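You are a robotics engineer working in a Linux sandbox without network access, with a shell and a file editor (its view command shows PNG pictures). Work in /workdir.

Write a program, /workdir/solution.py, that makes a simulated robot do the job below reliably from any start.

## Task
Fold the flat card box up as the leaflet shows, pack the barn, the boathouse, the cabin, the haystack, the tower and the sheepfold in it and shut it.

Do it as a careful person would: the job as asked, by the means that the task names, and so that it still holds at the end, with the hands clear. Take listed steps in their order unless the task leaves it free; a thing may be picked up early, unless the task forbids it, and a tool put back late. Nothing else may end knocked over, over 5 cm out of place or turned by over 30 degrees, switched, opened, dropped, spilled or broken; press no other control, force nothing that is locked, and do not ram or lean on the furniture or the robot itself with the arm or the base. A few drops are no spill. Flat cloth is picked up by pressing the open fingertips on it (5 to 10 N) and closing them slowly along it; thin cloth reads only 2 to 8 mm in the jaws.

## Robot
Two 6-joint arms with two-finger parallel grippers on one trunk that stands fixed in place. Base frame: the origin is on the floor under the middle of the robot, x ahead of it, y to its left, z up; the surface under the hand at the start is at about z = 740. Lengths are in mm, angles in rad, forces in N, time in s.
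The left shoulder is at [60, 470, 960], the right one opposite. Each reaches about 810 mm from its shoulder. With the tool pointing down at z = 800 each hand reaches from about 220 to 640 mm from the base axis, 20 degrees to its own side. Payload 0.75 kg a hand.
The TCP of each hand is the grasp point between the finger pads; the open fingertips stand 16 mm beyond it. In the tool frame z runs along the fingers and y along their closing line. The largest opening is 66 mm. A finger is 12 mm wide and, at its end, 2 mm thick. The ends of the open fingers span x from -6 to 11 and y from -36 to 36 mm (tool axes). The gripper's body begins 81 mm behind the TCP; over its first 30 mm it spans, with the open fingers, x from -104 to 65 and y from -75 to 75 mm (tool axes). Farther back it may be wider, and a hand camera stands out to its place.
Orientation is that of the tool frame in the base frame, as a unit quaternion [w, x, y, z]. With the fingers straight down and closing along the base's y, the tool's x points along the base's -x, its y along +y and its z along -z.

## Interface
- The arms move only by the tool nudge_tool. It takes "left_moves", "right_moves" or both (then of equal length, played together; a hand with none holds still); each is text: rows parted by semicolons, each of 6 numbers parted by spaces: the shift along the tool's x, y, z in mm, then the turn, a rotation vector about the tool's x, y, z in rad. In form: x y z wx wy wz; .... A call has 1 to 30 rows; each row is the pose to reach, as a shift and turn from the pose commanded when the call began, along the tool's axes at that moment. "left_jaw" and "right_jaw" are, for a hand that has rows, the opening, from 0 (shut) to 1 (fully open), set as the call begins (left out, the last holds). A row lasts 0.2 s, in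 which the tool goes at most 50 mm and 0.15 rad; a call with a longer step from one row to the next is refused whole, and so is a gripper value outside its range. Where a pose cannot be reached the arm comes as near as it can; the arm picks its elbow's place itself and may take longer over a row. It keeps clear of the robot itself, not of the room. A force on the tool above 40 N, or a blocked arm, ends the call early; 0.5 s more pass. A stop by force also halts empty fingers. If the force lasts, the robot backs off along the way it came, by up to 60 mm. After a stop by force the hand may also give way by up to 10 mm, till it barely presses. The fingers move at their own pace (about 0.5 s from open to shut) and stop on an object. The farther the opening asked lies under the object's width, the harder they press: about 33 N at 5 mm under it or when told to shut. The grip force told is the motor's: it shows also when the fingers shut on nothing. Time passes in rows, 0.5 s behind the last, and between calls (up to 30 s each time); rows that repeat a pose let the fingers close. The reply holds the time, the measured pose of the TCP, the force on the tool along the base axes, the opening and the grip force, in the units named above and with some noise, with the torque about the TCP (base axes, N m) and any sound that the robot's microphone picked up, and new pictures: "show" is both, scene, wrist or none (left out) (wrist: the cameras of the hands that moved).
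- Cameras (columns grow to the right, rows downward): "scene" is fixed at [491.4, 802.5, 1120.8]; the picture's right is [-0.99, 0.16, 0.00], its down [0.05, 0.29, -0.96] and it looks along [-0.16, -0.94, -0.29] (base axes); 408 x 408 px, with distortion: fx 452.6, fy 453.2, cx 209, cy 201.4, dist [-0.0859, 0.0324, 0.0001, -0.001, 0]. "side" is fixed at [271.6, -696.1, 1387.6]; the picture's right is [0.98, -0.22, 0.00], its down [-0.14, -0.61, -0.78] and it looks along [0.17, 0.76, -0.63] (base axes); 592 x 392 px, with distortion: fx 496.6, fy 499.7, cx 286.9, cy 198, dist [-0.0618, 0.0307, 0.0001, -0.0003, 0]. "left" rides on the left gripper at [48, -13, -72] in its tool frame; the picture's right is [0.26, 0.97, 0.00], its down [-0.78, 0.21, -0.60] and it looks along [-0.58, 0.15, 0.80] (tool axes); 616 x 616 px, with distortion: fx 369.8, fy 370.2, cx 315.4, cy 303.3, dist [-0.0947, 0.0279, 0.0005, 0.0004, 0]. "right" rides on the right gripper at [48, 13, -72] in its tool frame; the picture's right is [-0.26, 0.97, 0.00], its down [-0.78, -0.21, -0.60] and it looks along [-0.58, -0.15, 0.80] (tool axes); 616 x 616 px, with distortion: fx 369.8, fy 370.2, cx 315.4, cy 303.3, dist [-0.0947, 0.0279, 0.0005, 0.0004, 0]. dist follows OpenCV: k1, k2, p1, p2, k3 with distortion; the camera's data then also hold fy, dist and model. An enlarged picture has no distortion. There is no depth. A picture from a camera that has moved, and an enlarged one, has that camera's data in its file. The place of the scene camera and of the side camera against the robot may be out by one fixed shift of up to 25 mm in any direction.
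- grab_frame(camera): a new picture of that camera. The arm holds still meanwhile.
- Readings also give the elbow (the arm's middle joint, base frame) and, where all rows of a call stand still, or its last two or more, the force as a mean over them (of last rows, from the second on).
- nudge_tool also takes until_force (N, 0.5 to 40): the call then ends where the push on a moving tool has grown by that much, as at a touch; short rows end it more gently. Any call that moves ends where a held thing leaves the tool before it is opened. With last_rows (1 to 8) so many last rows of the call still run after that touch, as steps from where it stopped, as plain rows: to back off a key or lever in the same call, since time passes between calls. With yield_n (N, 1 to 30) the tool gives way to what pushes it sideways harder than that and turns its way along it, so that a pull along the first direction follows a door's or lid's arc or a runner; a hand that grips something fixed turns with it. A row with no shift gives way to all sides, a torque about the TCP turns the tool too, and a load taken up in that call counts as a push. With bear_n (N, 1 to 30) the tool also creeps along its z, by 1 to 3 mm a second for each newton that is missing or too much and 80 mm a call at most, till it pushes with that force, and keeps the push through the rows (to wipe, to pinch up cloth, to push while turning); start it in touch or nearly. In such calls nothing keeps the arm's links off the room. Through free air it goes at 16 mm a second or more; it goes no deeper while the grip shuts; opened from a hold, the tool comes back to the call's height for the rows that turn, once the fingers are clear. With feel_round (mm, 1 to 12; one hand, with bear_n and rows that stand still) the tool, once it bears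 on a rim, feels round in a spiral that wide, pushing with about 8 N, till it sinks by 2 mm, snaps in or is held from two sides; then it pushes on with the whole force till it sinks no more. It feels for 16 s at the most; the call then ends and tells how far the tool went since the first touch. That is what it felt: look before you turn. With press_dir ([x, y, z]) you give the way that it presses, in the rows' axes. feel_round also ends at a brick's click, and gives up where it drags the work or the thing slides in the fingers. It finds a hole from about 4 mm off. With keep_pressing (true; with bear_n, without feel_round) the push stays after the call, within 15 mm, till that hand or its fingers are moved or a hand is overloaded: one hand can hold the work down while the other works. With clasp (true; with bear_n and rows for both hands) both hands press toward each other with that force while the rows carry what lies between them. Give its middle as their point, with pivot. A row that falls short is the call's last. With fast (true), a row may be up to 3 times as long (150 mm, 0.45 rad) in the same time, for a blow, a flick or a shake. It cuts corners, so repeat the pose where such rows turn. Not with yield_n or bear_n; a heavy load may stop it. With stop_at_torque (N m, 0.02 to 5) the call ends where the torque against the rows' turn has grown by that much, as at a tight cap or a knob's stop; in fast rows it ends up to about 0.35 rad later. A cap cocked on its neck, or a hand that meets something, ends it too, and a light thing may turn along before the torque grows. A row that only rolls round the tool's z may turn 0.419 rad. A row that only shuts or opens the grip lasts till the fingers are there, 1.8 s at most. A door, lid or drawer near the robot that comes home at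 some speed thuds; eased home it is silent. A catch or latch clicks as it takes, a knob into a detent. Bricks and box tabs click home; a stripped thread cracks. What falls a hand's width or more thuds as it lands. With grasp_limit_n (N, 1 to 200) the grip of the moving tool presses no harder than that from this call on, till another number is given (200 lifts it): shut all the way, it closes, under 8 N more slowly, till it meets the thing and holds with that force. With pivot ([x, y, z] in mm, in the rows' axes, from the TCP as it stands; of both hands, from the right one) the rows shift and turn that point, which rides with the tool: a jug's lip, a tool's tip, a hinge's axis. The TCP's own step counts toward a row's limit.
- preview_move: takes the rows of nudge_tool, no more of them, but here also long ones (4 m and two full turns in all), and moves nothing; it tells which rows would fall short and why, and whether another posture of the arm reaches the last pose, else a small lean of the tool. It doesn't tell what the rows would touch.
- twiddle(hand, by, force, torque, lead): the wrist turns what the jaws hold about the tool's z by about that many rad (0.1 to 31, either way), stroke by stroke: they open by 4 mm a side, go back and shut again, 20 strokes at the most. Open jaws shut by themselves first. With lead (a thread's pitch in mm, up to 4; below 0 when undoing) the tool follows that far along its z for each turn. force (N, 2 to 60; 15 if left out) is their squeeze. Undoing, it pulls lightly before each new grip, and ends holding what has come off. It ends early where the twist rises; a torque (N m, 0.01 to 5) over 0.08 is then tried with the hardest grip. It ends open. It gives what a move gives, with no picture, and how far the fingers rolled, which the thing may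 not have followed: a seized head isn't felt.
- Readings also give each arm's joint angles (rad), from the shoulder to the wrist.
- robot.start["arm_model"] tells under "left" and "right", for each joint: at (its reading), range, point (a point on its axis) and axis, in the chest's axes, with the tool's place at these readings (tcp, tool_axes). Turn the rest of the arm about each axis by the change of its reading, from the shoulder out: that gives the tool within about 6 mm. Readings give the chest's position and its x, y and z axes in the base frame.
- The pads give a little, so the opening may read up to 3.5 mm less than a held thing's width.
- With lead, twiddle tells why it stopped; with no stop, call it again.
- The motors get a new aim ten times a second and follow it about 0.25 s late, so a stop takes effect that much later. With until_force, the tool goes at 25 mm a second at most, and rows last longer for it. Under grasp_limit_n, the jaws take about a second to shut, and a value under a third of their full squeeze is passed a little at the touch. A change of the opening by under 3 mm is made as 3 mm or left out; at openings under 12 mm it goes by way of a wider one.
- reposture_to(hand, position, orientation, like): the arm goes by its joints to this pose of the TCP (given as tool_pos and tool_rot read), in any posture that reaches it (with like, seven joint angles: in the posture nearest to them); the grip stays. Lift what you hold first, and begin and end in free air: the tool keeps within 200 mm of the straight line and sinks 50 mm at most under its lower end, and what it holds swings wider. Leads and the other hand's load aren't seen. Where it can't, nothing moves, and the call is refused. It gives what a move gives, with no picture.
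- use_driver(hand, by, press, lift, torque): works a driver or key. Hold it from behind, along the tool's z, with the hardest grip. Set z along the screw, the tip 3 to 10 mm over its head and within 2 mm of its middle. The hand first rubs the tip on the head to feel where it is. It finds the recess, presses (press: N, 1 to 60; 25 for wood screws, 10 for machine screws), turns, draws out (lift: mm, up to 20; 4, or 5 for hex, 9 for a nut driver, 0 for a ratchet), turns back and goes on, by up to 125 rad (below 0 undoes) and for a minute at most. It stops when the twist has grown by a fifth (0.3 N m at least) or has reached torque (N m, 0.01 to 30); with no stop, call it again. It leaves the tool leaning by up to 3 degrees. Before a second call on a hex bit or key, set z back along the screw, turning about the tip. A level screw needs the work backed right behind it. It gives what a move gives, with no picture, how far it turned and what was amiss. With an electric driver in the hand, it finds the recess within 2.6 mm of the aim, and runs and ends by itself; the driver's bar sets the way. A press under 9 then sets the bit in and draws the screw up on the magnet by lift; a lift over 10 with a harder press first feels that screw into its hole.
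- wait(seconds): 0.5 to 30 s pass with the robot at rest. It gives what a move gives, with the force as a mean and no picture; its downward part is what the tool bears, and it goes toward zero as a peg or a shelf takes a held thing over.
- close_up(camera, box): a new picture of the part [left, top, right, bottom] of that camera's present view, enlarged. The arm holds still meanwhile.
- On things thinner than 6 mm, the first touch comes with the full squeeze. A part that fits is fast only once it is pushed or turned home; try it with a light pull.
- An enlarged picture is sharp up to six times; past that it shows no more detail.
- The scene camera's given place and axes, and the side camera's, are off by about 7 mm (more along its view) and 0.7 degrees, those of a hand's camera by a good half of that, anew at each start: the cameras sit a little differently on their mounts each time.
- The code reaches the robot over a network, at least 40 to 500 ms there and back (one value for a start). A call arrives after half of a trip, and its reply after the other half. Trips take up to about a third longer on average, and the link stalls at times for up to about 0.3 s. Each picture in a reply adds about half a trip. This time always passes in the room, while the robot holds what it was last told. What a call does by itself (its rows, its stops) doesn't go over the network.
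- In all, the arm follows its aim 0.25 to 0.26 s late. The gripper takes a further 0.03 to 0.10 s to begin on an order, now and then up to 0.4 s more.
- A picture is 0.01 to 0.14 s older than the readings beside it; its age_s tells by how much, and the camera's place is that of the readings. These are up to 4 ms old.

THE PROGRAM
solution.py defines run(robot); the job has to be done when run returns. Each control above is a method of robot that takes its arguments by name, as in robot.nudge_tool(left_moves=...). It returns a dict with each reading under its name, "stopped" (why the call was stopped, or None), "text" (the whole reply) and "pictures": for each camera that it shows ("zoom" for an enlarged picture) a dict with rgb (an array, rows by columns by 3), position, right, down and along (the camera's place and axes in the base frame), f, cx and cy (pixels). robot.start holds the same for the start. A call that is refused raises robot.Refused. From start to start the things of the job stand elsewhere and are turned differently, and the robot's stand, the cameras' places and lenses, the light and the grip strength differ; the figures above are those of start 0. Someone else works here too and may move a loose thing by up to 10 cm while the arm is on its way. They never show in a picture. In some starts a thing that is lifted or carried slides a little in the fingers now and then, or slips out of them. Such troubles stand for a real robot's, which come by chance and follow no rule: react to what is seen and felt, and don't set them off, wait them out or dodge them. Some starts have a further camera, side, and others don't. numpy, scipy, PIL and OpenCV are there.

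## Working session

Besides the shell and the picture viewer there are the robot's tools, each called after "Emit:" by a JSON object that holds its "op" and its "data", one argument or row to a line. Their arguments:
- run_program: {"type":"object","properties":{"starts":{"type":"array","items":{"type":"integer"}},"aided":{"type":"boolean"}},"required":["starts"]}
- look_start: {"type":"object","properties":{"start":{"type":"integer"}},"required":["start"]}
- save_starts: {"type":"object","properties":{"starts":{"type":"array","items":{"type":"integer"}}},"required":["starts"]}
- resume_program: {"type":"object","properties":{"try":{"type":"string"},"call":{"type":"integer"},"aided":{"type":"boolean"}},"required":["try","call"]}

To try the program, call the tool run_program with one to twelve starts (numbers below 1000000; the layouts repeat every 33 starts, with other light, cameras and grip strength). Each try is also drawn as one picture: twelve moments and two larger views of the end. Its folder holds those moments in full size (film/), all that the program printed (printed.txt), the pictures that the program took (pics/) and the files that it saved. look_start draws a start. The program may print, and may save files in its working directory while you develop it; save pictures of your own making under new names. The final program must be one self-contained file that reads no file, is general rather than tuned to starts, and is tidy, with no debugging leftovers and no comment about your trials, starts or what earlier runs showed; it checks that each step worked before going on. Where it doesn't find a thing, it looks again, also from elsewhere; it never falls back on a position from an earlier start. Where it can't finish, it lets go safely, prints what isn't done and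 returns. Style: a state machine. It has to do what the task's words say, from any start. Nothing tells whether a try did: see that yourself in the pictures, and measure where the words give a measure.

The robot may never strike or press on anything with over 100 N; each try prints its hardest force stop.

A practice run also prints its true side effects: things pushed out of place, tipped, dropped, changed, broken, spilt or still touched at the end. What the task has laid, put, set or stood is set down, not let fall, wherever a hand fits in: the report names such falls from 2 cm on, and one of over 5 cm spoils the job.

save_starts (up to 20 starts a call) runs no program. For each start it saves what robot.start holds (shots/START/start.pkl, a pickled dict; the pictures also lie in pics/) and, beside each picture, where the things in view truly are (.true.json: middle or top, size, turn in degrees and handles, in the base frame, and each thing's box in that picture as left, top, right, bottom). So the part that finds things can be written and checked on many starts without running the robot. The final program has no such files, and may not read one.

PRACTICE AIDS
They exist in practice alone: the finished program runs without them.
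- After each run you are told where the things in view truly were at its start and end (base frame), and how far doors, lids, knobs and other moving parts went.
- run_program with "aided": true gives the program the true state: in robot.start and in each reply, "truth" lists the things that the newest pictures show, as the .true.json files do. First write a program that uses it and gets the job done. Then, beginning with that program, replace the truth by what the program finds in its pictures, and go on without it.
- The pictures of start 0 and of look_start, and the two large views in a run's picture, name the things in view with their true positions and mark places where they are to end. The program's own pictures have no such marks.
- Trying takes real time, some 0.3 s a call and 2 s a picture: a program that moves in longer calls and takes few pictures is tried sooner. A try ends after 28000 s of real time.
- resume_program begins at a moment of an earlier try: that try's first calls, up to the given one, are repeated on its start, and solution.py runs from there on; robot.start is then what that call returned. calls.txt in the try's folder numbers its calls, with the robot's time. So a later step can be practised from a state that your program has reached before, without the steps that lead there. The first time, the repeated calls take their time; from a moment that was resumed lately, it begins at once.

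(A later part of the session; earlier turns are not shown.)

```bash
cd /workdir && cat fin/c_box.py fin/d_see.py
```

```text
# ------------------------------------------------------------------------------------- the box

CARD = 3.0


def mirrored(outline):
    return [(-x, y) for x, y in outline][::-1]


def symmetric(half):
    return half + mirrored(half)


SIDE = [(81.5, -73.4), (130.5, -73.4), (130.5, 73.4), (81.5, 73.4)]
FRONT_EAR = [(84.8, -73.4), (84.8, -132.8), (118.6, -132.8), (128.6, -112.7), (128.6, -73.4)]
BACK_EAR = [(84.8, 73.4), (128.6, 73.4), (128.6, 110.2), (118.5, 130.2), (84.8, 130.2)]
WING = [(77, 132.4), (87.1, 134.8), (98.1, 144), (108.8, 159.3), (118, 177.5), (118, 246.7), (77, 263)]
SLOT = [(26, -72), (26, -67.3), (62, -67.3), (62, -72)]

# panel: (the panel it hangs on, a point of the crease, the crease's axis, outline), all as laid flat
PANELS = {
    "floor": (None, (0, 0), X, symmetric([(81.5, -76.5), (81.5, 76.5)])),
    "right side": ("floor", (81.5, 0), -Y, SIDE),
    "left side": ("floor", (-81.5, 0), Y, mirrored(SIDE)),
    "right front ear": ("right side", (0, -73.4), -X, FRONT_EAR),
    "left front ear": ("left side", (0, -73.4), -X, mirrored(FRONT_EAR)),
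    "right back ear": ("right side", (0, 73.4), X, BACK_EAR),
    "left back ear": ("left side", (0, 73.4), X, mirrored(BACK_EAR)),
    "front wall": ("floor", (0, -76.5), -X, symmetric([(82.9, -125.6), (82.9, -82), (81.5, -76.5)])),
    "wall top": ("front wall", (0, -125.6), -X, symmetric([(78.7, -132.4), (78.7, -125.6)])),
    "inner wall": ("wall top", (0, -132.4), -X,
                   symmetric([(26, -179), (28, -182), (59, -182), (61, -179), (75.9, -179), (78.7, -132.4)])),
    "back wall": ("floor", (0, 76.5), X, symmetric([(81.4, 76.5), (81.4, 125.7)])),
    "lid": ("back wall", (0, 125.7), X, symmetric([(77, 125.7), (77, 268.6)])),
    "right lid wing": ("lid", (77, 0), -Y, WING),
    "left lid wing": ("lid", (-77, 0), Y, mirrored(WING)),
    "lid flap": ("lid", (0, 268.6), X, symmetric([(72.7, 268.6), (60.5, 310.2)])),
}
PLAN_SCALE, PLAN_CORNER = 4, vec(-140, -190)


def draw_plan():
    """The flat blank as a picture of panel numbers, -1 where there is no card."""
    plan = np.full((510 * PLAN_SCALE, 280 * PLAN_SCALE), -1, np.int16)
    shapes = [(i, panel[3]) for i, panel in enumerate(PANELS.values())] + [(-1, SLOT), (-1, mirrored(SLOT))]
    for number, outline in shapes:
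        cv2.fillPoly(plan, [np.round((np.array(outline) - PLAN_CORNER) * PLAN_SCALE).astype(np.int32)], number)
    return plan


PLAN = draw_plan()


def panel_at(points):
    cells = np.round((points[..., :2] - PLAN_CORNER) * PLAN_SCALE)
    cells = np.clip(cells, 0, np.array(PLAN.shape[::-1]) - 1).astype(int)
    return PLAN[cells[..., 1], cells[..., 0]]


def sample_edges(spacing=3.0):
    """Points along the panels' edges at half thickness, their outward normals, and their panels."""
    points, normals, owners = [], [], []
    shapes = [(i, panel[3]) for i, panel in enumerate(PANELS.values())] + [(0, SLOT), (0, mirrored(SLOT))]
    for number, outline in shapes:
        corners = np.column_stack([outline, np.full(len(outline), CARD / 2)])
        for a, b in zip(corners, np.roll(corners, -1, axis=0)):
            count = int(np.linalg.norm(b - a) / spacing)
            for i in range(count if count > 1 else 0):
                points.append(a + (i + 0.5) / count * (b - a))
                normals.append(np.cross(unit(b - a), Z))
                owners.append(number)
    return np.array(points), np.array(normals), np.array(owners)


EDGE_POINTS, EDGE_NORMALS, EDGE_PANELS = sample_edges()
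EDGE_IS_CUT = panel_at(EDGE_POINTS + EDGE_NORMALS) < 0
EDGE_IS_FLUTED = EDGE_IS_CUT & (np.abs(EDGE_NORMALS[:, 0]) > 0.5)
NUMBER = {name: i for i, name in enumerate(PANELS)}


class Box:
    """The box's place on the table (x, y, yaw) and the angles of its creases (0 is flat)."""

    def __init__(self, place, angles=None):
        self.place = np.array(place, float)
        self.angles = np.zeros(len(PANELS)) if angles is None else np.array(angles, float)

    def __getitem__(self, name):
        return self.angles[NUMBER[name]]

    def folded(self, angles):
        box = Box(self.place, self.angles)
        for name, angle in angles.items():
            box.angles[NUMBER[name]] = angle
        return box

    def frame(self):
        return on_table(*self.place)

    def holds(self, place):
        """Whether a place is over the floor, between the walls."""
        return bool(np.all(np.abs(apply(inverse(self.frame()), (*place[:2], 0))[:2]) < (75, 66)))

    def panel_poses(self):
        poses = []
        for (parent, (x, y), axis, _), angle in zip(PANELS.values(), self.angles):
            crease, rot = vec(x, y, CARD / 2), turn(axis, angle)
            poses.append(poses[NUMBER[parent]] @ pose(rot, crease - rot @ crease) if parent else self.frame())
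        return np.array(poses)

    def edges(self):
        """Edge points, their outward normals and their panels' normals, in the base frame."""
        poses = self.panel_poses()[EDGE_PANELS]
        points = np.einsum("nij,nj->ni", poses[:, :3, :3], EDGE_POINTS) + poses[:, :3, 3]
        return points, np.einsum("nij,nj->ni", poses[:, :3, :3], EDGE_NORMALS), poses[:, :3, 2]

    def walls(self):
        """Points all over the panels, apart from the floor, in the base frame."""
        points = grid(np.arange(-130, 131, 3.0), np.arange(-181, 311, 3.0), CARD / 2).reshape(-1, 3)
        numbers = panel_at(points)
        return np.vstack([apply(p, points[numbers == i]) for i, p in enumerate(self.panel_poses()) if i])

    def depths(self, eye, points):
        """How far from the eye the rays through the points meet card first; inf where they don't."""
        rays = unit(points - eye)
        depths = np.full(len(points), np.inf)
        for number, panel in enumerate(self.panel_poses()):
            origin, ways = apply(inverse(panel), eye), rays @ panel[:3, :3]
            reach = (CARD / 2 - origin[2]) / np.where(np.abs(ways[:, 2]) < 1e-6, 1e-6, ways[:, 2])
            hit = (reach > 0) & (panel_at(origin + reach[:, None] * ways) == number)
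            depths = np.where(hit, np.minimum(depths, reach), depths)
        return depths


# -------------------------------------------------------------------------------------- seeing

CARD_WARMTH = 0.40          # log(red / blue) of card, less that of the grey table


class Picture:
    """A hand camera's picture, split into brightness and two colour channels."""

    def __init__(self, data, arm):
        self.data, self.arm, self.joints = data, arm, arm.joints
        self.rgb = cv2.GaussianBlur(data["rgb"].astype(np.float32), (0, 0), 0.7)
        red, green, blue = np.log(self.rgb + 14).transpose(2, 0, 1)
        self.light, self.warm, self.green = green.copy(), red - blue, green - (red + blue) / 2
        dark = self.rgb[..., 0] < 0.42 * np.percentile(self.rgb[..., 0], 80)
        if arm.grey is None:
            arm.grey = self.table_colour(~dark & (self.rgb.max(axis=2) < 245))
        self.warm -= arm.grey[0]
        self.green -= arm.grey[1]
        self.tan = np.clip(self.warm / CARD_WARMTH, 0, 1)
        black = dark & (cv2.blur(self.warm, (5, 5)) < 1.45 * CARD_WARMTH)
        black = cv2.morphologyEx(black.astype(np.uint8), cv2.MORPH_OPEN, np.ones((11, 11)))
        _, patches, sizes, _ = cv2.connectedComponentsWithStats(black)
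        robot = black * (sizes[patches, cv2.CC_STAT_AREA] > 6000)
        self.clear = cv2.erode(1 - robot, np.ones((11, 11)), borderValue=0).astype(np.float32)

    def table_colour(self, usable):
        """The colour that is common in the picture and has card's colour common beside it."""
        counts, bounds = np.histogram(self.warm[usable], np.arange(-0.6, 1.6, 0.01))
        counts = cv2.GaussianBlur(counts.astype(float), (0, 0), 3).ravel()
        step = round(100 * CARD_WARMTH)
        table = usable & (np.abs(self.warm - bounds[np.argmax(counts[:-step] * counts[step:])]) < 0.08)
        return np.median(self.warm[table]), np.median(self.green[table])

    def camera(self):
        return self.arm.true_pose(self.joints) @ self.arm.mount

    def project(self, points, camera=None):
        """Pixels of points; those behind the camera land outside the picture."""
        camera = self.camera() if camera is None else camera
        local = (np.asarray(points, float) - camera[:3, 3]) @ camera[:3, :3]
        flat = local[..., :2] / np.maximum(local[..., 2:], 1e-3)
        x, y = np.moveaxis(np.clip(flat, -2, 2), -1, 0)
        k1, k2, p1, p2, _ = self.data["dist"]
        square = x * x + y * y
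        radial = 1 + k1 * square + k2 * square ** 2
        u = x * radial + 2 * p1 * x * y + p2 * (square + 2 * x * x)
        v = y * radial + p1 * (square + 2 * y * y) + 2 * p2 * x * y
        return np.stack([self.data["f"] * u + self.data["cx"], self.data["fy"] * v + self.data["cy"]], axis=-1)

    def lines(self, camera, points, tangents, outwards):
        """Edge points in the picture, with the unit normals there that lead off the card."""
        pixels = self.project(points, camera)
        normals = unit(self.project(points + tangents, camera) - pixels)[:, ::-1] * [1, -1]
        way = np.sum(normals * (self.project(points + outwards, camera) - pixels), axis=1)
        return pixels, normals * np.where(way < 0, -1, 1)[:, None]

    def cardness(self):
        """1 on card, -1 on other things, 0 where the robot is in the way."""
        card = (np.abs(self.warm - CARD_WARMTH - 0.08) < 0.25) & (np.abs(self.green - 0.04) < 0.08)
        return (2 * card - 1).astype(np.float32) * self.clear


def sample(image, pixels):
    if not pixels.size:
        return np.zeros(pixels.shape[:-1])
    flat = pixels.reshape(len(pixels), -1, 2).astype(np.float32)
    return cv2.remap(image, flat, None, cv2.INTER_LINEAR).reshape(pixels.shape[:-1])


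def grid(xs, ys, z):
    x, y = np.meshgrid(xs, ys)
    return np.stack([x, y, np.full(x.shape, z)], axis=-1)


def profiles(image, pixels, normals, radius):
    """The image across each edge, in half pixels out to 4 beyond the radius, smoothed along the edge."""
    offsets = np.arange(-radius - 4, radius + 4.1, 0.5)
    across = pixels[:, None] + normals[:, None] * offsets[:, None]
    along = normals[:, None, ::-1] * [1, -1]
    return sum(sample(image, across + step * along) for step in (-3, 0, 3)) / 3


def drops(profile):
    return profile[:, 6:-10] - profile[:, 10:-6]


def peaks(responses, radius):
    """The offset and the height of each response's peak."""
    peak = responses[:, 1:-1].argmax(axis=1) + 1
    before, top, after = (responses[np.arange(len(peak)), peak + i] for i in (-1, 0, 1))
    between = np.clip(0.5 * (before - after) / np.minimum(before - 2 * top + after, -1e-6), -1, 1)
    return 0.5 * (peak + between) - radius, top


def search_box(pictures, box, turns):
    """Rough place of the box: its shape, turned in these ways, is slid over the pictured table."""
    cell, half = 4.0, 360.0
    xs, ys = np.arange(-240, 960, cell), np.arange(-760, 700, cell)
    tables = [sample(p.cardness(), p.project(grid(xs, ys, TABLE_Z + CARD))) for p in pictures]
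    best = (-np.inf, None)
    for yaw in box.place[2] + turns:
        poses = Box([*box.place[:2], yaw], box.angles).panel_poses()
        outlines = [apply(p, np.insert(panel[3], 2, CARD, axis=1)) for p, panel in zip(poses, PANELS.values())]
        scores = 0
        for picture, table in zip(pictures, tables):
            eye = picture.camera()[:3, 3]
            shape = np.zeros((int(2 * half / cell) + 1,) * 2, np.float32)
            for corners in outlines:
                cast = eye + (corners - eye) * (eye[2] - TABLE_Z - CARD) / np.maximum(eye[2] - corners[:, 2:], 20)
                cv2.fillPoly(shape, [np.round((cast[:, :2] - box.place[:2] + half) / cell).astype(np.int32)], 1)
            scores = scores + cv2.matchTemplate(table, 2 * shape - cv2.dilate(shape, np.ones((13, 13))), cv2.TM_CCORR)
        _, score, _, (column, row) = cv2.minMaxLoc(scores)
        if score > best[0]:
            best = score, Box([xs[column] + half, ys[row] + half, yaw], box.angles)
    return best[1]


# ------------------------------------------------------------ learning the arms' errors

ERROR_SPREAD = vec(1.5, 0.6, 0.6, 4, 2, 2, 0.3, 0.3, 0.3, 3, 3, 3, 0.4, 0.4, 0.2, 4, 4, 1.5)


def fit_camera(picture, blank):
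    """The camera's pose against the flat blank and the weights of a twist of it, or None."""
    camera = inverse(blank.frame()) @ picture.camera()
    points, outwards = EDGE_POINTS[EDGE_IS_CUT] + Z * CARD / 2, EDGE_NORMALS[EDGE_IS_CUT]
    rim = np.all([panel_at(points + reach * outwards) < 0 for reach in (4, 7, 10)], axis=0)
    tan = picture.rgb[..., 0] + 14 - np.exp(picture.arm.grey[0]) * (picture.rgb[..., 2] + 14)
    tan = np.where(picture.warm > 2.5 * CARD_WARMTH, 0, tan / np.percentile(tan, 90)).astype(np.float32)
    for radius in (24, 16, 10, 6, 4, 3, 2, 2):
        pixels, normals = picture.lines(camera, points, np.cross(outwards, Z), outwards)
        found, drop = peaks(drops(profiles(tan, pixels, normals, radius)), radius)
        targets = pixels + normals * found[:, None]
        visible = (sample(picture.clear, pixels) > 0.5) & (rim | (radius < 4))
        good = visible & (sample(picture.clear, targets) > 0.5) & (drop > 0.15)
        if good.sum() < 40:
            return None
        facing = np.sum(unit(camera[:3, 3] - points) * outwards, axis=1) > 0.1
        weights = np.where(facing & (radius < 4), 0.4, 1.0)[good]

        def misses(v):
            moved = picture.project(points[good], camera @ twist(v))
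            return np.sum((moved - targets[good]) * normals[good], axis=1) * weights

        step, information = robust_step(misses, np.zeros(6), 0, np.repeat([3, 12], 3), max(0.5, radius / 5))
        close = np.sum(np.abs(misses(step)) < 1)
        camera = camera @ twist(step)
    if close < 0.6 * visible.sum():
        return None
    spread = 2 * np.linalg.inv(information) + np.diag([0.04 ** 2] * 3 + [0.2 ** 2] * 3)
    return camera, np.linalg.inv(np.linalg.cholesky(spread))


def sight_blank(pictures, blank):
    """(picture, camera against the blank, weights) for each picture that shows the blank well."""
    fits = [(p, fit_camera(p, search_box([p], blank, np.arange(-9, 10, 3)))) for p in pictures]
    return [(p, *fit) for p, fit in fits if fit]


def calibrate(arms, series):
    """Fit both arms' errors to series of sightings, each of the blank lying in one place.

    Returns the blank as it lay last, and for each hand the number of those sightings that agree.
    """
    def seen_place(picture, camera, _):
        frame = picture.camera() @ inverse(camera)
        return (*frame[:2, 3], yaw_of(frame))

    def misses(v):
        for arm, errors in zip(arms, v[:36].reshape(2, 18)):
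            arm.set_errors(errors)
        return np.concatenate([weights @ twist_of(inverse(on_table(*place) @ camera) @ picture.camera())
                               for place, sightings in zip(v[36:].reshape(-1, 3), series)
                               for picture, camera, weights in sightings])

    places = np.ravel([np.median([seen_place(*s) for s in sightings], axis=0) for sightings in series])
    v = prior = np.r_[np.zeros(36), places]
    for scale in (200, 20, 6, 3, 2):
        v = robust_step(misses, v, prior, np.r_[ERROR_SPREAD, ERROR_SPREAD, np.full(len(places), 100)], scale)[0]
    errors = np.linalg.norm(misses(v).reshape(-1, 6), axis=1)[-len(series[-1]):]
    agreeing = [s[0].arm for s, error in zip(series[-1], errors) if error < 6]
    return Box(v[-3:]), [agreeing.count(arm) for arm in arms]


# ---------------------------------------------------------------------- following the box

# which edge points, the offsets to their visible rims, where they were found, and how well (0 to 1)
Edges = namedtuple("Edges", "numbers rims pixels normals weights strength")


def find_edges(picture, box, radius):
    """Look for the edges that the box should show in a picture, within a radius (pixels).

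    An edge shows as a step from card to table, as the dark band of the flutes, or as a step of shade.
    """
    camera = picture.camera()
    eye = camera[:3, 3]
    points, outwards, faces = box.edges()
    tangents, rays, distance = np.cross(outwards, faces), unit(points - eye), np.linalg.norm(points - eye, axis=1)
    across = unit(np.cross(tangents, rays))
    across *= np.where(np.sum(across * outwards, axis=1) < 0, -1, 1)[:, None]
    behind = box.depths(eye, points + 4 * across)
    outline = np.isinf(behind)
    fluted = ~outline & EDGE_IS_FLUTED & (np.sum(rays * outwards, axis=1) < -0.4)
    bent = np.abs(box.angles[EDGE_PANELS]) > 30
    shaded = ~outline & ~fluted & (bent | EDGE_IS_CUT & (behind > distance + 10))
    thickness = np.where(EDGE_IS_CUT, np.abs(np.sum(faces * across, axis=1)), outline) * ~fluted
    rims = across * (CARD / 2 * thickness)[:, None]
    pixels, normals = picture.lines(camera, points + rims, tangents, across)
    unhidden = box.depths(eye, points - 0.5 * outwards) > distance - 5
    used = np.flatnonzero((outline | fluted | shaded) & unhidden & (sample(picture.clear, pixels) > 0.5))
    pixels, normals, outline, fluted = pixels[used], normals[used], outline[used, None], fluted[used, None]
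    light = profiles(picture.light, pixels, normals, radius)
    band = np.minimum(light[:, 1:-15], light[:, 15:-1]) - light[:, 8:-8]
    shade = np.abs(drops(light)) / 0.1
    responses = np.where(outline, drops(profiles(picture.tan, pixels, normals, radius)) / 0.4,
                         np.where(fluted, np.maximum(band / 0.15, np.minimum(0.5 * shade, 0.9)), shade))
    found, strength = peaks(responses, radius)
    targets = pixels + normals * found[:, None]
    crowd = cKDTree(pixels).query_ball_point(pixels, 2.2, return_length=True)
    weights = np.where(outline | fluted, 1, 0.5).ravel() * sample(picture.clear, targets) / crowd
    return Edges(used, rims[used], targets, normals, weights, np.clip(strength, 0, 1))


def support(pictures, box, radius=2):
    """The weight of the box's edges that the pictures bear out, and of all that should show."""
    found = [find_edges(p, box, radius) for p in pictures]
    return sum(e.weights @ e.strength for e in found), sum(e.weights.sum() for e in found)


def refine_box(pictures, box, radii):
    """Fit the box's place and all creases that have been bent to the edges in the pictures."""
    free = np.flatnonzero(box.angles)
    cameras = [p.camera() for p in pictures]

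    def box_of(v):
        changed = Box(v[:3])
        changed.angles[free] = v[3:]
        return changed

    def misses(v):
        points = box_of(v).edges()[0]
        return np.concatenate([[0]] + [
            np.sum((picture.project(points[e.numbers] + e.rims, camera) - e.pixels) * e.normals, axis=1)
            * e.weights * (e.strength > 0.4) for picture, camera, e in zip(pictures, cameras, found)])

    v = prior = np.r_[box.place, box.angles[free]]
    for radius in radii:
        found = [find_edges(p, box_of(v), radius) for p in pictures]
        spread = np.r_[20, 20, 10, np.full(len(free), 3 if radius < 9 else 0.1)]
        v = robust_step(misses, v, prior, spread, max(0.6, radius / 5))[0]
    return box_of(v)


def fit_box(pictures, guesses, doubts):
    """Fit the best of some guesses to the pictures; doubts gives, for some creases, a range to try throughout."""
    def merit(trial):
        borne, due = support(pictures, trial, 3)
        return borne - 0.5 * due

    box = max((refine_box(pictures, guess, (14, 9, 7, 5)) for guess in guesses), key=merit)
    for name, (low, high) in list(doubts.items()) * min(len(doubts), 2):
        box = max([box] + [box.folded({name: a}) for a in np.arange(low, high, 5)], key=merit)
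    box = refine_box(pictures, box, (5, 3, 2))
    borne, due = support(pictures, box)
    return box, borne / (due + 30)


def locate_box(pictures, guesses, doubts):
    """The box as the pictures show it, wherever on the table it now is; None if they don't."""
    box, quality = fit_box(pictures, guesses, doubts)
    if quality < 0.65:
        moved = search_box(pictures, guesses[0], np.arange(-48, 49, 4))
        moved = search_box(pictures, moved, np.arange(-6, 7, 2))
        there = fit_box(pictures, [Box(moved.place, guess.angles) for guess in guesses], doubts)
        box, quality = max((box, quality), there, key=lambda fit: fit[1])
    return box if quality > 0.5 else None
```

```bash
cd /workdir && cat fin/h_job.py fin/z_dev.py fin/g1.py fin/g2.py; cat tools/idata.py
```

```text
# ---------------------------------------------------------------------------- the state machine

# Views for the hand cameras: (orientation of the tool, the point looked at, its distance).
OVERVIEW = {"left": (tool(-Z, -X), (330, 110, TABLE_Z), 380), "right": (tool(-Z, -X), (330, -130, TABLE_Z), 380)}
ROUGH_VIEWS = [
    {"left": (tool(lean(0, -30), Y), (0, 110, 0), 320), "right": (tool(lean(0, 20), -Y), (0, -30, 0), 330)},
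    {"left": (tool(lean(-8, -25), X), (10, 150, 0), 300), "right": (tool(lean(-8, 18), X), (10, -60, 0), 300)},
]
FINE_VIEWS = [
    {"left": (tool(-Z, -X), (-20, 190, 0), 250), "right": (tool(-Z, -X), (-20, -100, 0), 250)},
    {"left": (tool(lean(0, -55), -X), (-60, 150, 0), 250), "right": (tool(lean(0, 45), -X), (-60, -70, 0), 270)},
    {"left": (tool(lean(-15, -30), (-1, -0.6, 0)), (-70, 60, 0), 230),
     "right": (tool(lean(25, 25), (-1, -1, 0)), (50, -80, 0), 250)},
    {"left": (tool(lean(25, -25), (-1, 1, 0)), (70, 130, 0), 230), "right": (tool(lean(0, 25), -Y), (0, -70, 0), 260)},
    {"left": (tool(lean(0, -35), Y), (0, -40, 0), 260), "right": (tool(lean(0, 15), X), (20, -110, 0), 250)},
    {"left": (tool(lean(0, -35), Y), (0, 150, 0), 260), "right": (tool(lean(-13, 0), Y), (0, -100, 0), 230)},
    {"left": (tool(lean(0, -40), X), (40, 190, 0), 230), "right": (tool(lean(13, 0), Y), (-30, -100, 0), 230)},
]
BOX_VIEWS = [
    {"left": (upright(-12), (0, 100, 20), 300), "right": (upright(15), (0, -60, 20), 290)},
    {"left": (tool(lean(15, -15), (-1, 0.6, 0)), (0, 60, 20), 340),
     "right": (tool(lean(15, 15), (-1, -0.6, 0)), (0, -30, 20), 340)},
]
# The box's distance and turn: to have its left side clear of the robot's stand, its right side within reach, and for the rest.
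FAR, NEAR, WORK = (390, 5), (338, 0), (378, 0)


def front(wall, top, inner):
    return {"front wall": wall, "wall top": top, "inner wall": inner}


class Job:
    """Each state is a method that does one step, checks it, and returns the next state's name."""

    def __init__(self, robot):
        self.rig = Rig(robot)
        self.box = None
        self.sightings = []
        self.bends = {}
        self.pinching = False

    def take_box(self, box):
        self.box, self.rig.frame = box, box.frame()

    def look(self, *guesses, doubts=None):
        """Find the box anew, with the free hands; each guess tells how its creases may have changed."""
        guesses = [self.box.folded(guess) for guess in guesses or [{}]]
        hands = ["left"] if self.pinching else HANDS
        for hand in hands:
            self.rig.rise(hand, 110)
        pictures = []
        for views in BOX_VIEWS:
            pictures += self.rig.photograph({hand: views[hand] for hand in hands})
            box = len(pictures) > 1 and locate_box(pictures, guesses, doubts or {})
            if box:
                return self.take_box(box)
        raise Trouble("the box is not to be seen")

    def bend(self, name, first, wanted):
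        """How far to bend a crease: at a further attempt, further by what it sprang back too much."""
        self.bends[name] = first if name not in self.bends or self.box[name] < wanted - 25 else min(
            self.bends[name] + (wanted - self.box[name]) / 0.6, first + 15)
        return self.bends[name]

    def survey(self):
        rig = self.rig
        rig.frame = np.eye(4)
        pictures = rig.photograph(OVERVIEW)
        blank = search_box(pictures, Box((350, 0, 0)), np.arange(-60, 61, 4))
        rig.frame = on_table(*blank.place[:2], 0)
        for views in ROUGH_VIEWS:
            pictures += rig.photograph(views)
        self.sightings = [sight_blank(pictures, blank)]
        if len(self.sightings[0]) < 4:
            return "survey"
        blank, agreeing = calibrate(list(rig.arms.values()), self.sightings)
        self.take_box(blank)
        return "lay_out" if min(agreeing) >= 2 else "survey"

    def lay_out(self):
        """Bring the blank square before the robot, keeping it back while it moves along the table."""
        x, y, _ = self.box.place
        goal = self.station(*FAR)
        back = [vec(min(x, goal[0] - 0.7 * (goal[1] - y)), *goal[1:])] if goal[1] - y > 60 else []
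        drag_blank(self.rig, self.box, back + [goal])
        self.take_box(Box(goal))
        return "measure"

    def measure(self):
        pictures = [p for views in FINE_VIEWS for p in self.rig.photograph(views)]
        sightings = sight_blank(pictures, search_box(pictures[:2], self.box, np.arange(-40, 41, 4)))
        if len(sightings) < 10:
            return "survey"
        self.sightings.append(sightings)
        blank, agreeing = calibrate(list(self.rig.arms.values()), self.sightings)
        if min(agreeing) < 5:
            return "survey"
        self.take_box(blank)
        return "left_side"

    def station(self, x, yaw):
        return vec(x, np.clip(self.box.place[1], -70, -25), yaw)

    def move_to(self, station):
        """Drag the box to a station unless it is there; tells whether it was."""
        goal = self.station(*station)
        if np.all(np.abs(self.box.place - goal) < (9, 15, 4)):
            return True
        drag_blank(self.rig, self.box, [goal])
        self.take_box(Box(goal, self.box.angles))
        self.look()
        return False

    def side(self, way, station):
        name, ears = side_name(way), [side_name(way, end + " ear") for end in ("front", "back")]
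        if self.move_to(station):
            fold_side(self.rig, self.box, way, self.bend(name, 156, 92))
            self.look({name: 92, **dict.fromkeys(ears, -40)}, doubts={name: (0.1, 130), **dict.fromkeys(ears, (-60, 15))})
        return self.box[name] > 87

    def left_side(self):
        return "right_side" if self.side(-1, FAR) else "left_side"

    def right_side(self):
        return "front_ears" if self.side(1, NEAR) else "right_side"

    def front_ears(self):
        if not self.move_to(WORK):
            return "front_ears"
        for way in (1, -1):
            name = side_name(way, "front ear")
            if self.box[name] < 76:
                fold_front_ear(self.rig, self.box, way, self.bend(name, 150, 85))
                self.look({name: 85}, doubts={name: (-60, 130)})
                return "front_ears"
        return "front_wall"

    def front_wall(self):
        raise_front_wall(self.rig, self.box)
        self.look(front(50, 30, 2), front(25, 15, 2), front(0.1, 0.1, 0.1))
        return "roll_over" if self.box["front wall"] > 30 else "front_wall"

    def roll_over(self):
        clicks = self.rig.clicks
        roll_front_wall(self.rig)
        self.look(front(90, 92, 87), front(48, 57, 54), front(50, 30, 2))
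        return "back_ears" if self.rig.clicks > clicks else "roll_over"

    def pinch(self):
        if not self.pinching:
            pinch_front_wall(self.rig)
            self.pinching = True

    def back_ears(self):
        for way in (1, -1):
            name = side_name(way, "back ear")
            if self.box[name] < 80:
                self.pinch()
                fold_back_ear(self.rig, self.box, way, self.bend(name, 157, 90))
                self.look({name: 90}, doubts={name: (-60, 130)})
                return "back_ears"
        return "back_wall"

    def back_wall(self):
        self.pinch()
        raise_back_wall(self.rig, self.box)
        self.look({"back wall": 42, "lid": 1}, doubts={"back wall": (0.1, 80)})
        return "wings" if lid_slope(self.box) > 30 else "back_wall"

    def wings(self):
        for way in (1, -1):
            name = side_name(way, "lid wing")
            if self.box[name] < 89:
                self.pinch()
                fold_wing(self.rig, self.box, way, 15)
                self.look({name: 96}, doubts={name: (0.1, 140)})
                return "wings"
        return "flap"

    def flap(self):
        self.pinch()
        fold_flap(self.rig, self.box, self.bend("lid flap", 108, 60))
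        self.look({"lid flap": 60}, doubts={"lid flap": (0.1, 100)})
        if self.box["lid flap"] < 53:
            return "flap"
        let_go_front_wall(self.rig)
        self.pinching = False
        self.look()
        return "pack"

    def pack(self):
        return "shut"

    def shut(self):
        rig = self.rig
        if swing_lid(rig, self.box):
            tuck_flap(rig, self.box)
            let_go_lid(rig)
        self.look({"back wall": 88, "lid": 92, "lid flap": 87}, {"back wall": 52, "lid": 55}, {"back wall": 52},
                  doubts={"lid": (0.1, 100), "back wall": (40, 92)})
        return None

import pickle, time, sys, os, zlib, traceback
np.set_printoptions(precision=1, suppress=True, linewidth=200)
OUT = open('o.txt', 'w')
def pr(*a): print(*a, file=OUT, flush=True)
SHORT = dict(zip(PANELS, 'floor RS LS RFE LFE RBE LBE FW WT IW BW lid RW LW F'.split()))
DRY = globals().get('DRY'); N = [0]; TRUTH = {}; NOW = [0.0]; LOOKS = []; REF = []
def things(r):
    t = r.get('truth') or []
    if isinstance(t, dict):
        t = t['things'] if 'things' in t else [x for v in t.values() for x in (v['things'] if isinstance(v, dict) else v)]
    return {x['name'].replace('flat card box ', ''): x for x in t}
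_call = Rig.call
def _c(s, name, **k):
    r = _call(s, name, **k); N[0] += 1; NOW[0] = r.get('time', 0)
    if r.get('stopped'): pr('  STOP c%d' % N[0], r['stopped'][11:55], *[x.lineno for x in traceback.extract_stack() if x.name not in ('_c', 'play', 'move_both', 'move', '_m') and x.filename.endswith('solution.py')][-1:])
    for l in r.get('text', '').split('\n'):
        if 'heard' in l or 'short' in l: pr('  c%d' % N[0], l[:120])
    if k.get('show'): TRUTH.update({n: dict(t, at=NOW[0]) for n, t in things(r).items()})
    return r
Rig.call = _c
def pack_pic(p): return dict(data=dict(p.data, rgb=cv2.imencode('.png', p.data['rgb'])[1]), hand=p.arm.name, joints=p.joints)
def arm_state(job): return {h: dict(a.__dict__) for h, a in job.rig.arms.items()}
def report(job, since):
    b = job.box; T = {n: t for n, t in TRUTH.items() if t['at'] > since}; out = []
    for n, a in zip(PANELS, b.angles):
        t = T.get(n, {}).get('now')
        if a or (t and abs(t) > 1.5): out.append('%s %.0f%s' % (SHORT[n], a, '' if t is None else '/%.0f' % t if abs(t - a) > 1.5 else '='))
    t = T.get('flat card box'); e = ''
    if t:
        d = b.place - [*t['centre'][:2], t['yaw']]
        if not REF: REF.append(d)
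        e = d - REF[0]
    pr('  box', b.place, e, ' '.join(out))
_locate = locate_box
def locate_box(pictures, expected, doubts):
    if DRY: return expected[0]
    t = time.process_time(); box = _locate(pictures, expected, doubts)
    LOOKS.append(dict(state=STATE[0], pics=[pack_pic(p) for p in pictures], expected=[(e.place, e.angles) for e in expected], doubts=doubts, box=box and (box.place, box.angles), truth={n: t for n, t in TRUTH.items() if t['at'] > NOW[0] - 12}))
    if not box: pr('  not found')
    else:
        b, d = support(pictures, box); pr('  q %.2f n %d %.1fs' % (b / (d + 30), d, time.process_time() - t))
    return box
STATE = ['']
_move = Rig.move; CAMS = {}
def spy(s, hand, tag):
    cfg = SPY[tag[0]]; cam = cfg.get('cam', 'scene'); 
    if cam not in CAMS: CAMS[cam] = s.robot.grab_frame(camera=cam)['pictures'][cam]; N[0] += 1
    d = CAMS[cam]; C = camera_pose(d)
    l = apply(inverse(C), apply(s.frame, cfg['at'])); u, v = d['f'] * l[:2] / l[2] + [d['cx'], d['cy']]; r = cfg.get('r', 90) * d['f'] / l[2]
    H, W = d['rgb'].shape[:2]; rp = s.robot.close_up(camera=cam, box=[int(max(u - r, 0)), int(max(v - r, 0)), int(min(u + r, W)), int(min(v + r, H))]); N[0] += 1
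    T = things(rp); t = T.get('flat card box'); a = s.arms[hand]
    where = t and np.r_[apply(inverse(s.frame), np.array(t['centre']) + np.r_[REF[0][:2], 0])[:2], t['yaw'] + REF[0][2] - yaw_of(s.frame)]
    pr(' c%d @%d' % (N[0], tag[1]), hand[0], 'w%.1f' % a.width, s.tip(hand, -1), s.tip(hand, 1)[1:], 'lag', (s.aim(hand) - s.pose(hand))[:3, 3], 'box', where, ' '.join('%s %.0f' % (SHORT[n], T[n]['now']) for n in PANELS if n in T and SHORT[n] in cfg['show'].split()))
def _m(s, hand, *ways, **k):
    out = _move(s, hand, *ways, **k); f = sys._getframe(1)
    if f.f_code.co_name in globals().get('SPY', {}) and not DRY: spy(s, hand, (f.f_code.co_name, f.f_lineno))
    return out
Rig.move = _m
def run(robot):
    state = 'survey'; cfg = globals().get('RESUME')
    if cfg:
        m = pickle.load(open('/workdir/runs/%s/marks.pkl' % cfg[0], 'rb'))[cfg[1]]; state = cfg[2] if len(cfg) > 2 else m['state']; N[0] = m['n']; REF.extend(m['ref'])
        job = Job.__new__(Job); job.__dict__.update(m['job']); job.box = Box(*m['box']); job.rig = Rig.__new__(Rig); job.rig.__dict__.update(robot=robot, frame=job.box.frame(), clicks=0, arms={})
        for h, d in m['arms'].items(): job.rig.arms[h] = a = Arm.__new__(Arm); a.__dict__.update(d)
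    else: job = Job(robot)
    marks = {}; tries = {}; globals()['JOB'] = job
    try:
        while state and state != globals().get('UNTIL'):
            tries[state] = tries.get(state, 0) + 1; STATE[0] = state; t0 = NOW[0]
            if tries[state] > globals().get('TRIES', {}).get(state, 4): pr('GIVE UP', state); break
            if job.box and not DRY:
                marks[state + str(tries[state])] = dict(state=state, n=N[0], ref=list(REF), arms=arm_state(job), box=(job.box.place, job.box.angles), job={k: v for k, v in job.__dict__.items() if k not in ('rig', 'box', 'sightings')})
            pr(state + str(tries[state]), 'c%d t%d' % (N[0], NOW[0]))
            state = getattr(job, state)()
            if STATE[0] == 'measure': REF.clear()
            if DRY: DRY.show(STATE[0])
            elif job.box: report(job, NOW[0] - 12)
    except Exception: pr(traceback.format_exc()[-700:])
    pr('end c%d t%d cpu %d' % (N[0], NOW[0], time.process_time()))
    if not DRY:
        pickle.dump(marks, open('marks.pkl', 'wb')); pickle.dump(dict(looks=LOOKS, arms=arm_state(job), extra=globals().get('EXTRA')), open('looks.pkl', 'wb'))
RESUME=('063_start17','shut1'); TRIES={'shut':1}
D=dict(at=(0,-10,70),r=170,cam='scene',show='BW lid F'); SPY={'swing_lid':D,'tuck_flap':D}
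SEARCH_VIEWS=[{"left": (tool(lean(22,-12), -X), (190, 170, 0), 360), "right": (tool(lean(22, 12), -X), (190, -130, 0), 360)},
{"left": (tool(lean(0,-10), -X), (90, 260, 0), 340), "right": (tool(lean(0, 8), -X), (60, -200, 0), 360)},
{"left": (tool(lean(0,-15), Y), (230, 180, 0), 320), "right": (tool(lean(0, 12), -X), (0, 0, 0), 300)},
{"left": (tool(lean(0,-12), -X), (0, 0, 0), 320), "right": (tool(lean(12, 15), -Y), (220, -170, 0), 320)}]
EXTRA={}
def pack(self):
    P=[p for v in SEARCH_VIEWS for p in self.rig.photograph(v)]
    EXTRA.update(pics=[pack_pic(p) for p in P],truth=dict(TRUTH),box=(self.box.place,self.box.angles))
    self.look()
    return 'shut'
Job.pack=pack
TRIES={'shut':1,'roll_over':1}
"""item pictures with truth: sets() -> (run, pics, box, {name:(x,y,yaw)})"""
import sys,glob,os,pickle; sys.path.insert(0,'/workdir/tools')
import looks as K, cv2, numpy as np
NAMES='barn boathouse cabin haystack tower sheepfold'.split()
def sets(pats,extra=True,every=4):
    for run in sorted(r for p in pats for r in glob.glob('/workdir/runs/'+p)):
        run=os.path.basename(run); D,arms=K.read(run); ref=list(pickle.load(open('/workdir/runs/%s/marks.pkl'%run,'rb')).values())[-1]['ref']
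        if not ref: continue
        for L in ([D['extra']] if D['extra'] else []) if extra else D['looks'][1::every]:
            if not L['box']: continue
            yield run,[K.pic(p,arms) for p in L['pics']],K.Box(*L['box']),{n:np.r_[L['truth'][n]['centre'][:2],L['truth'][n]['yaw']]+ref[0]*[1,1,0] for n in NAMES if n in L['truth']}
```

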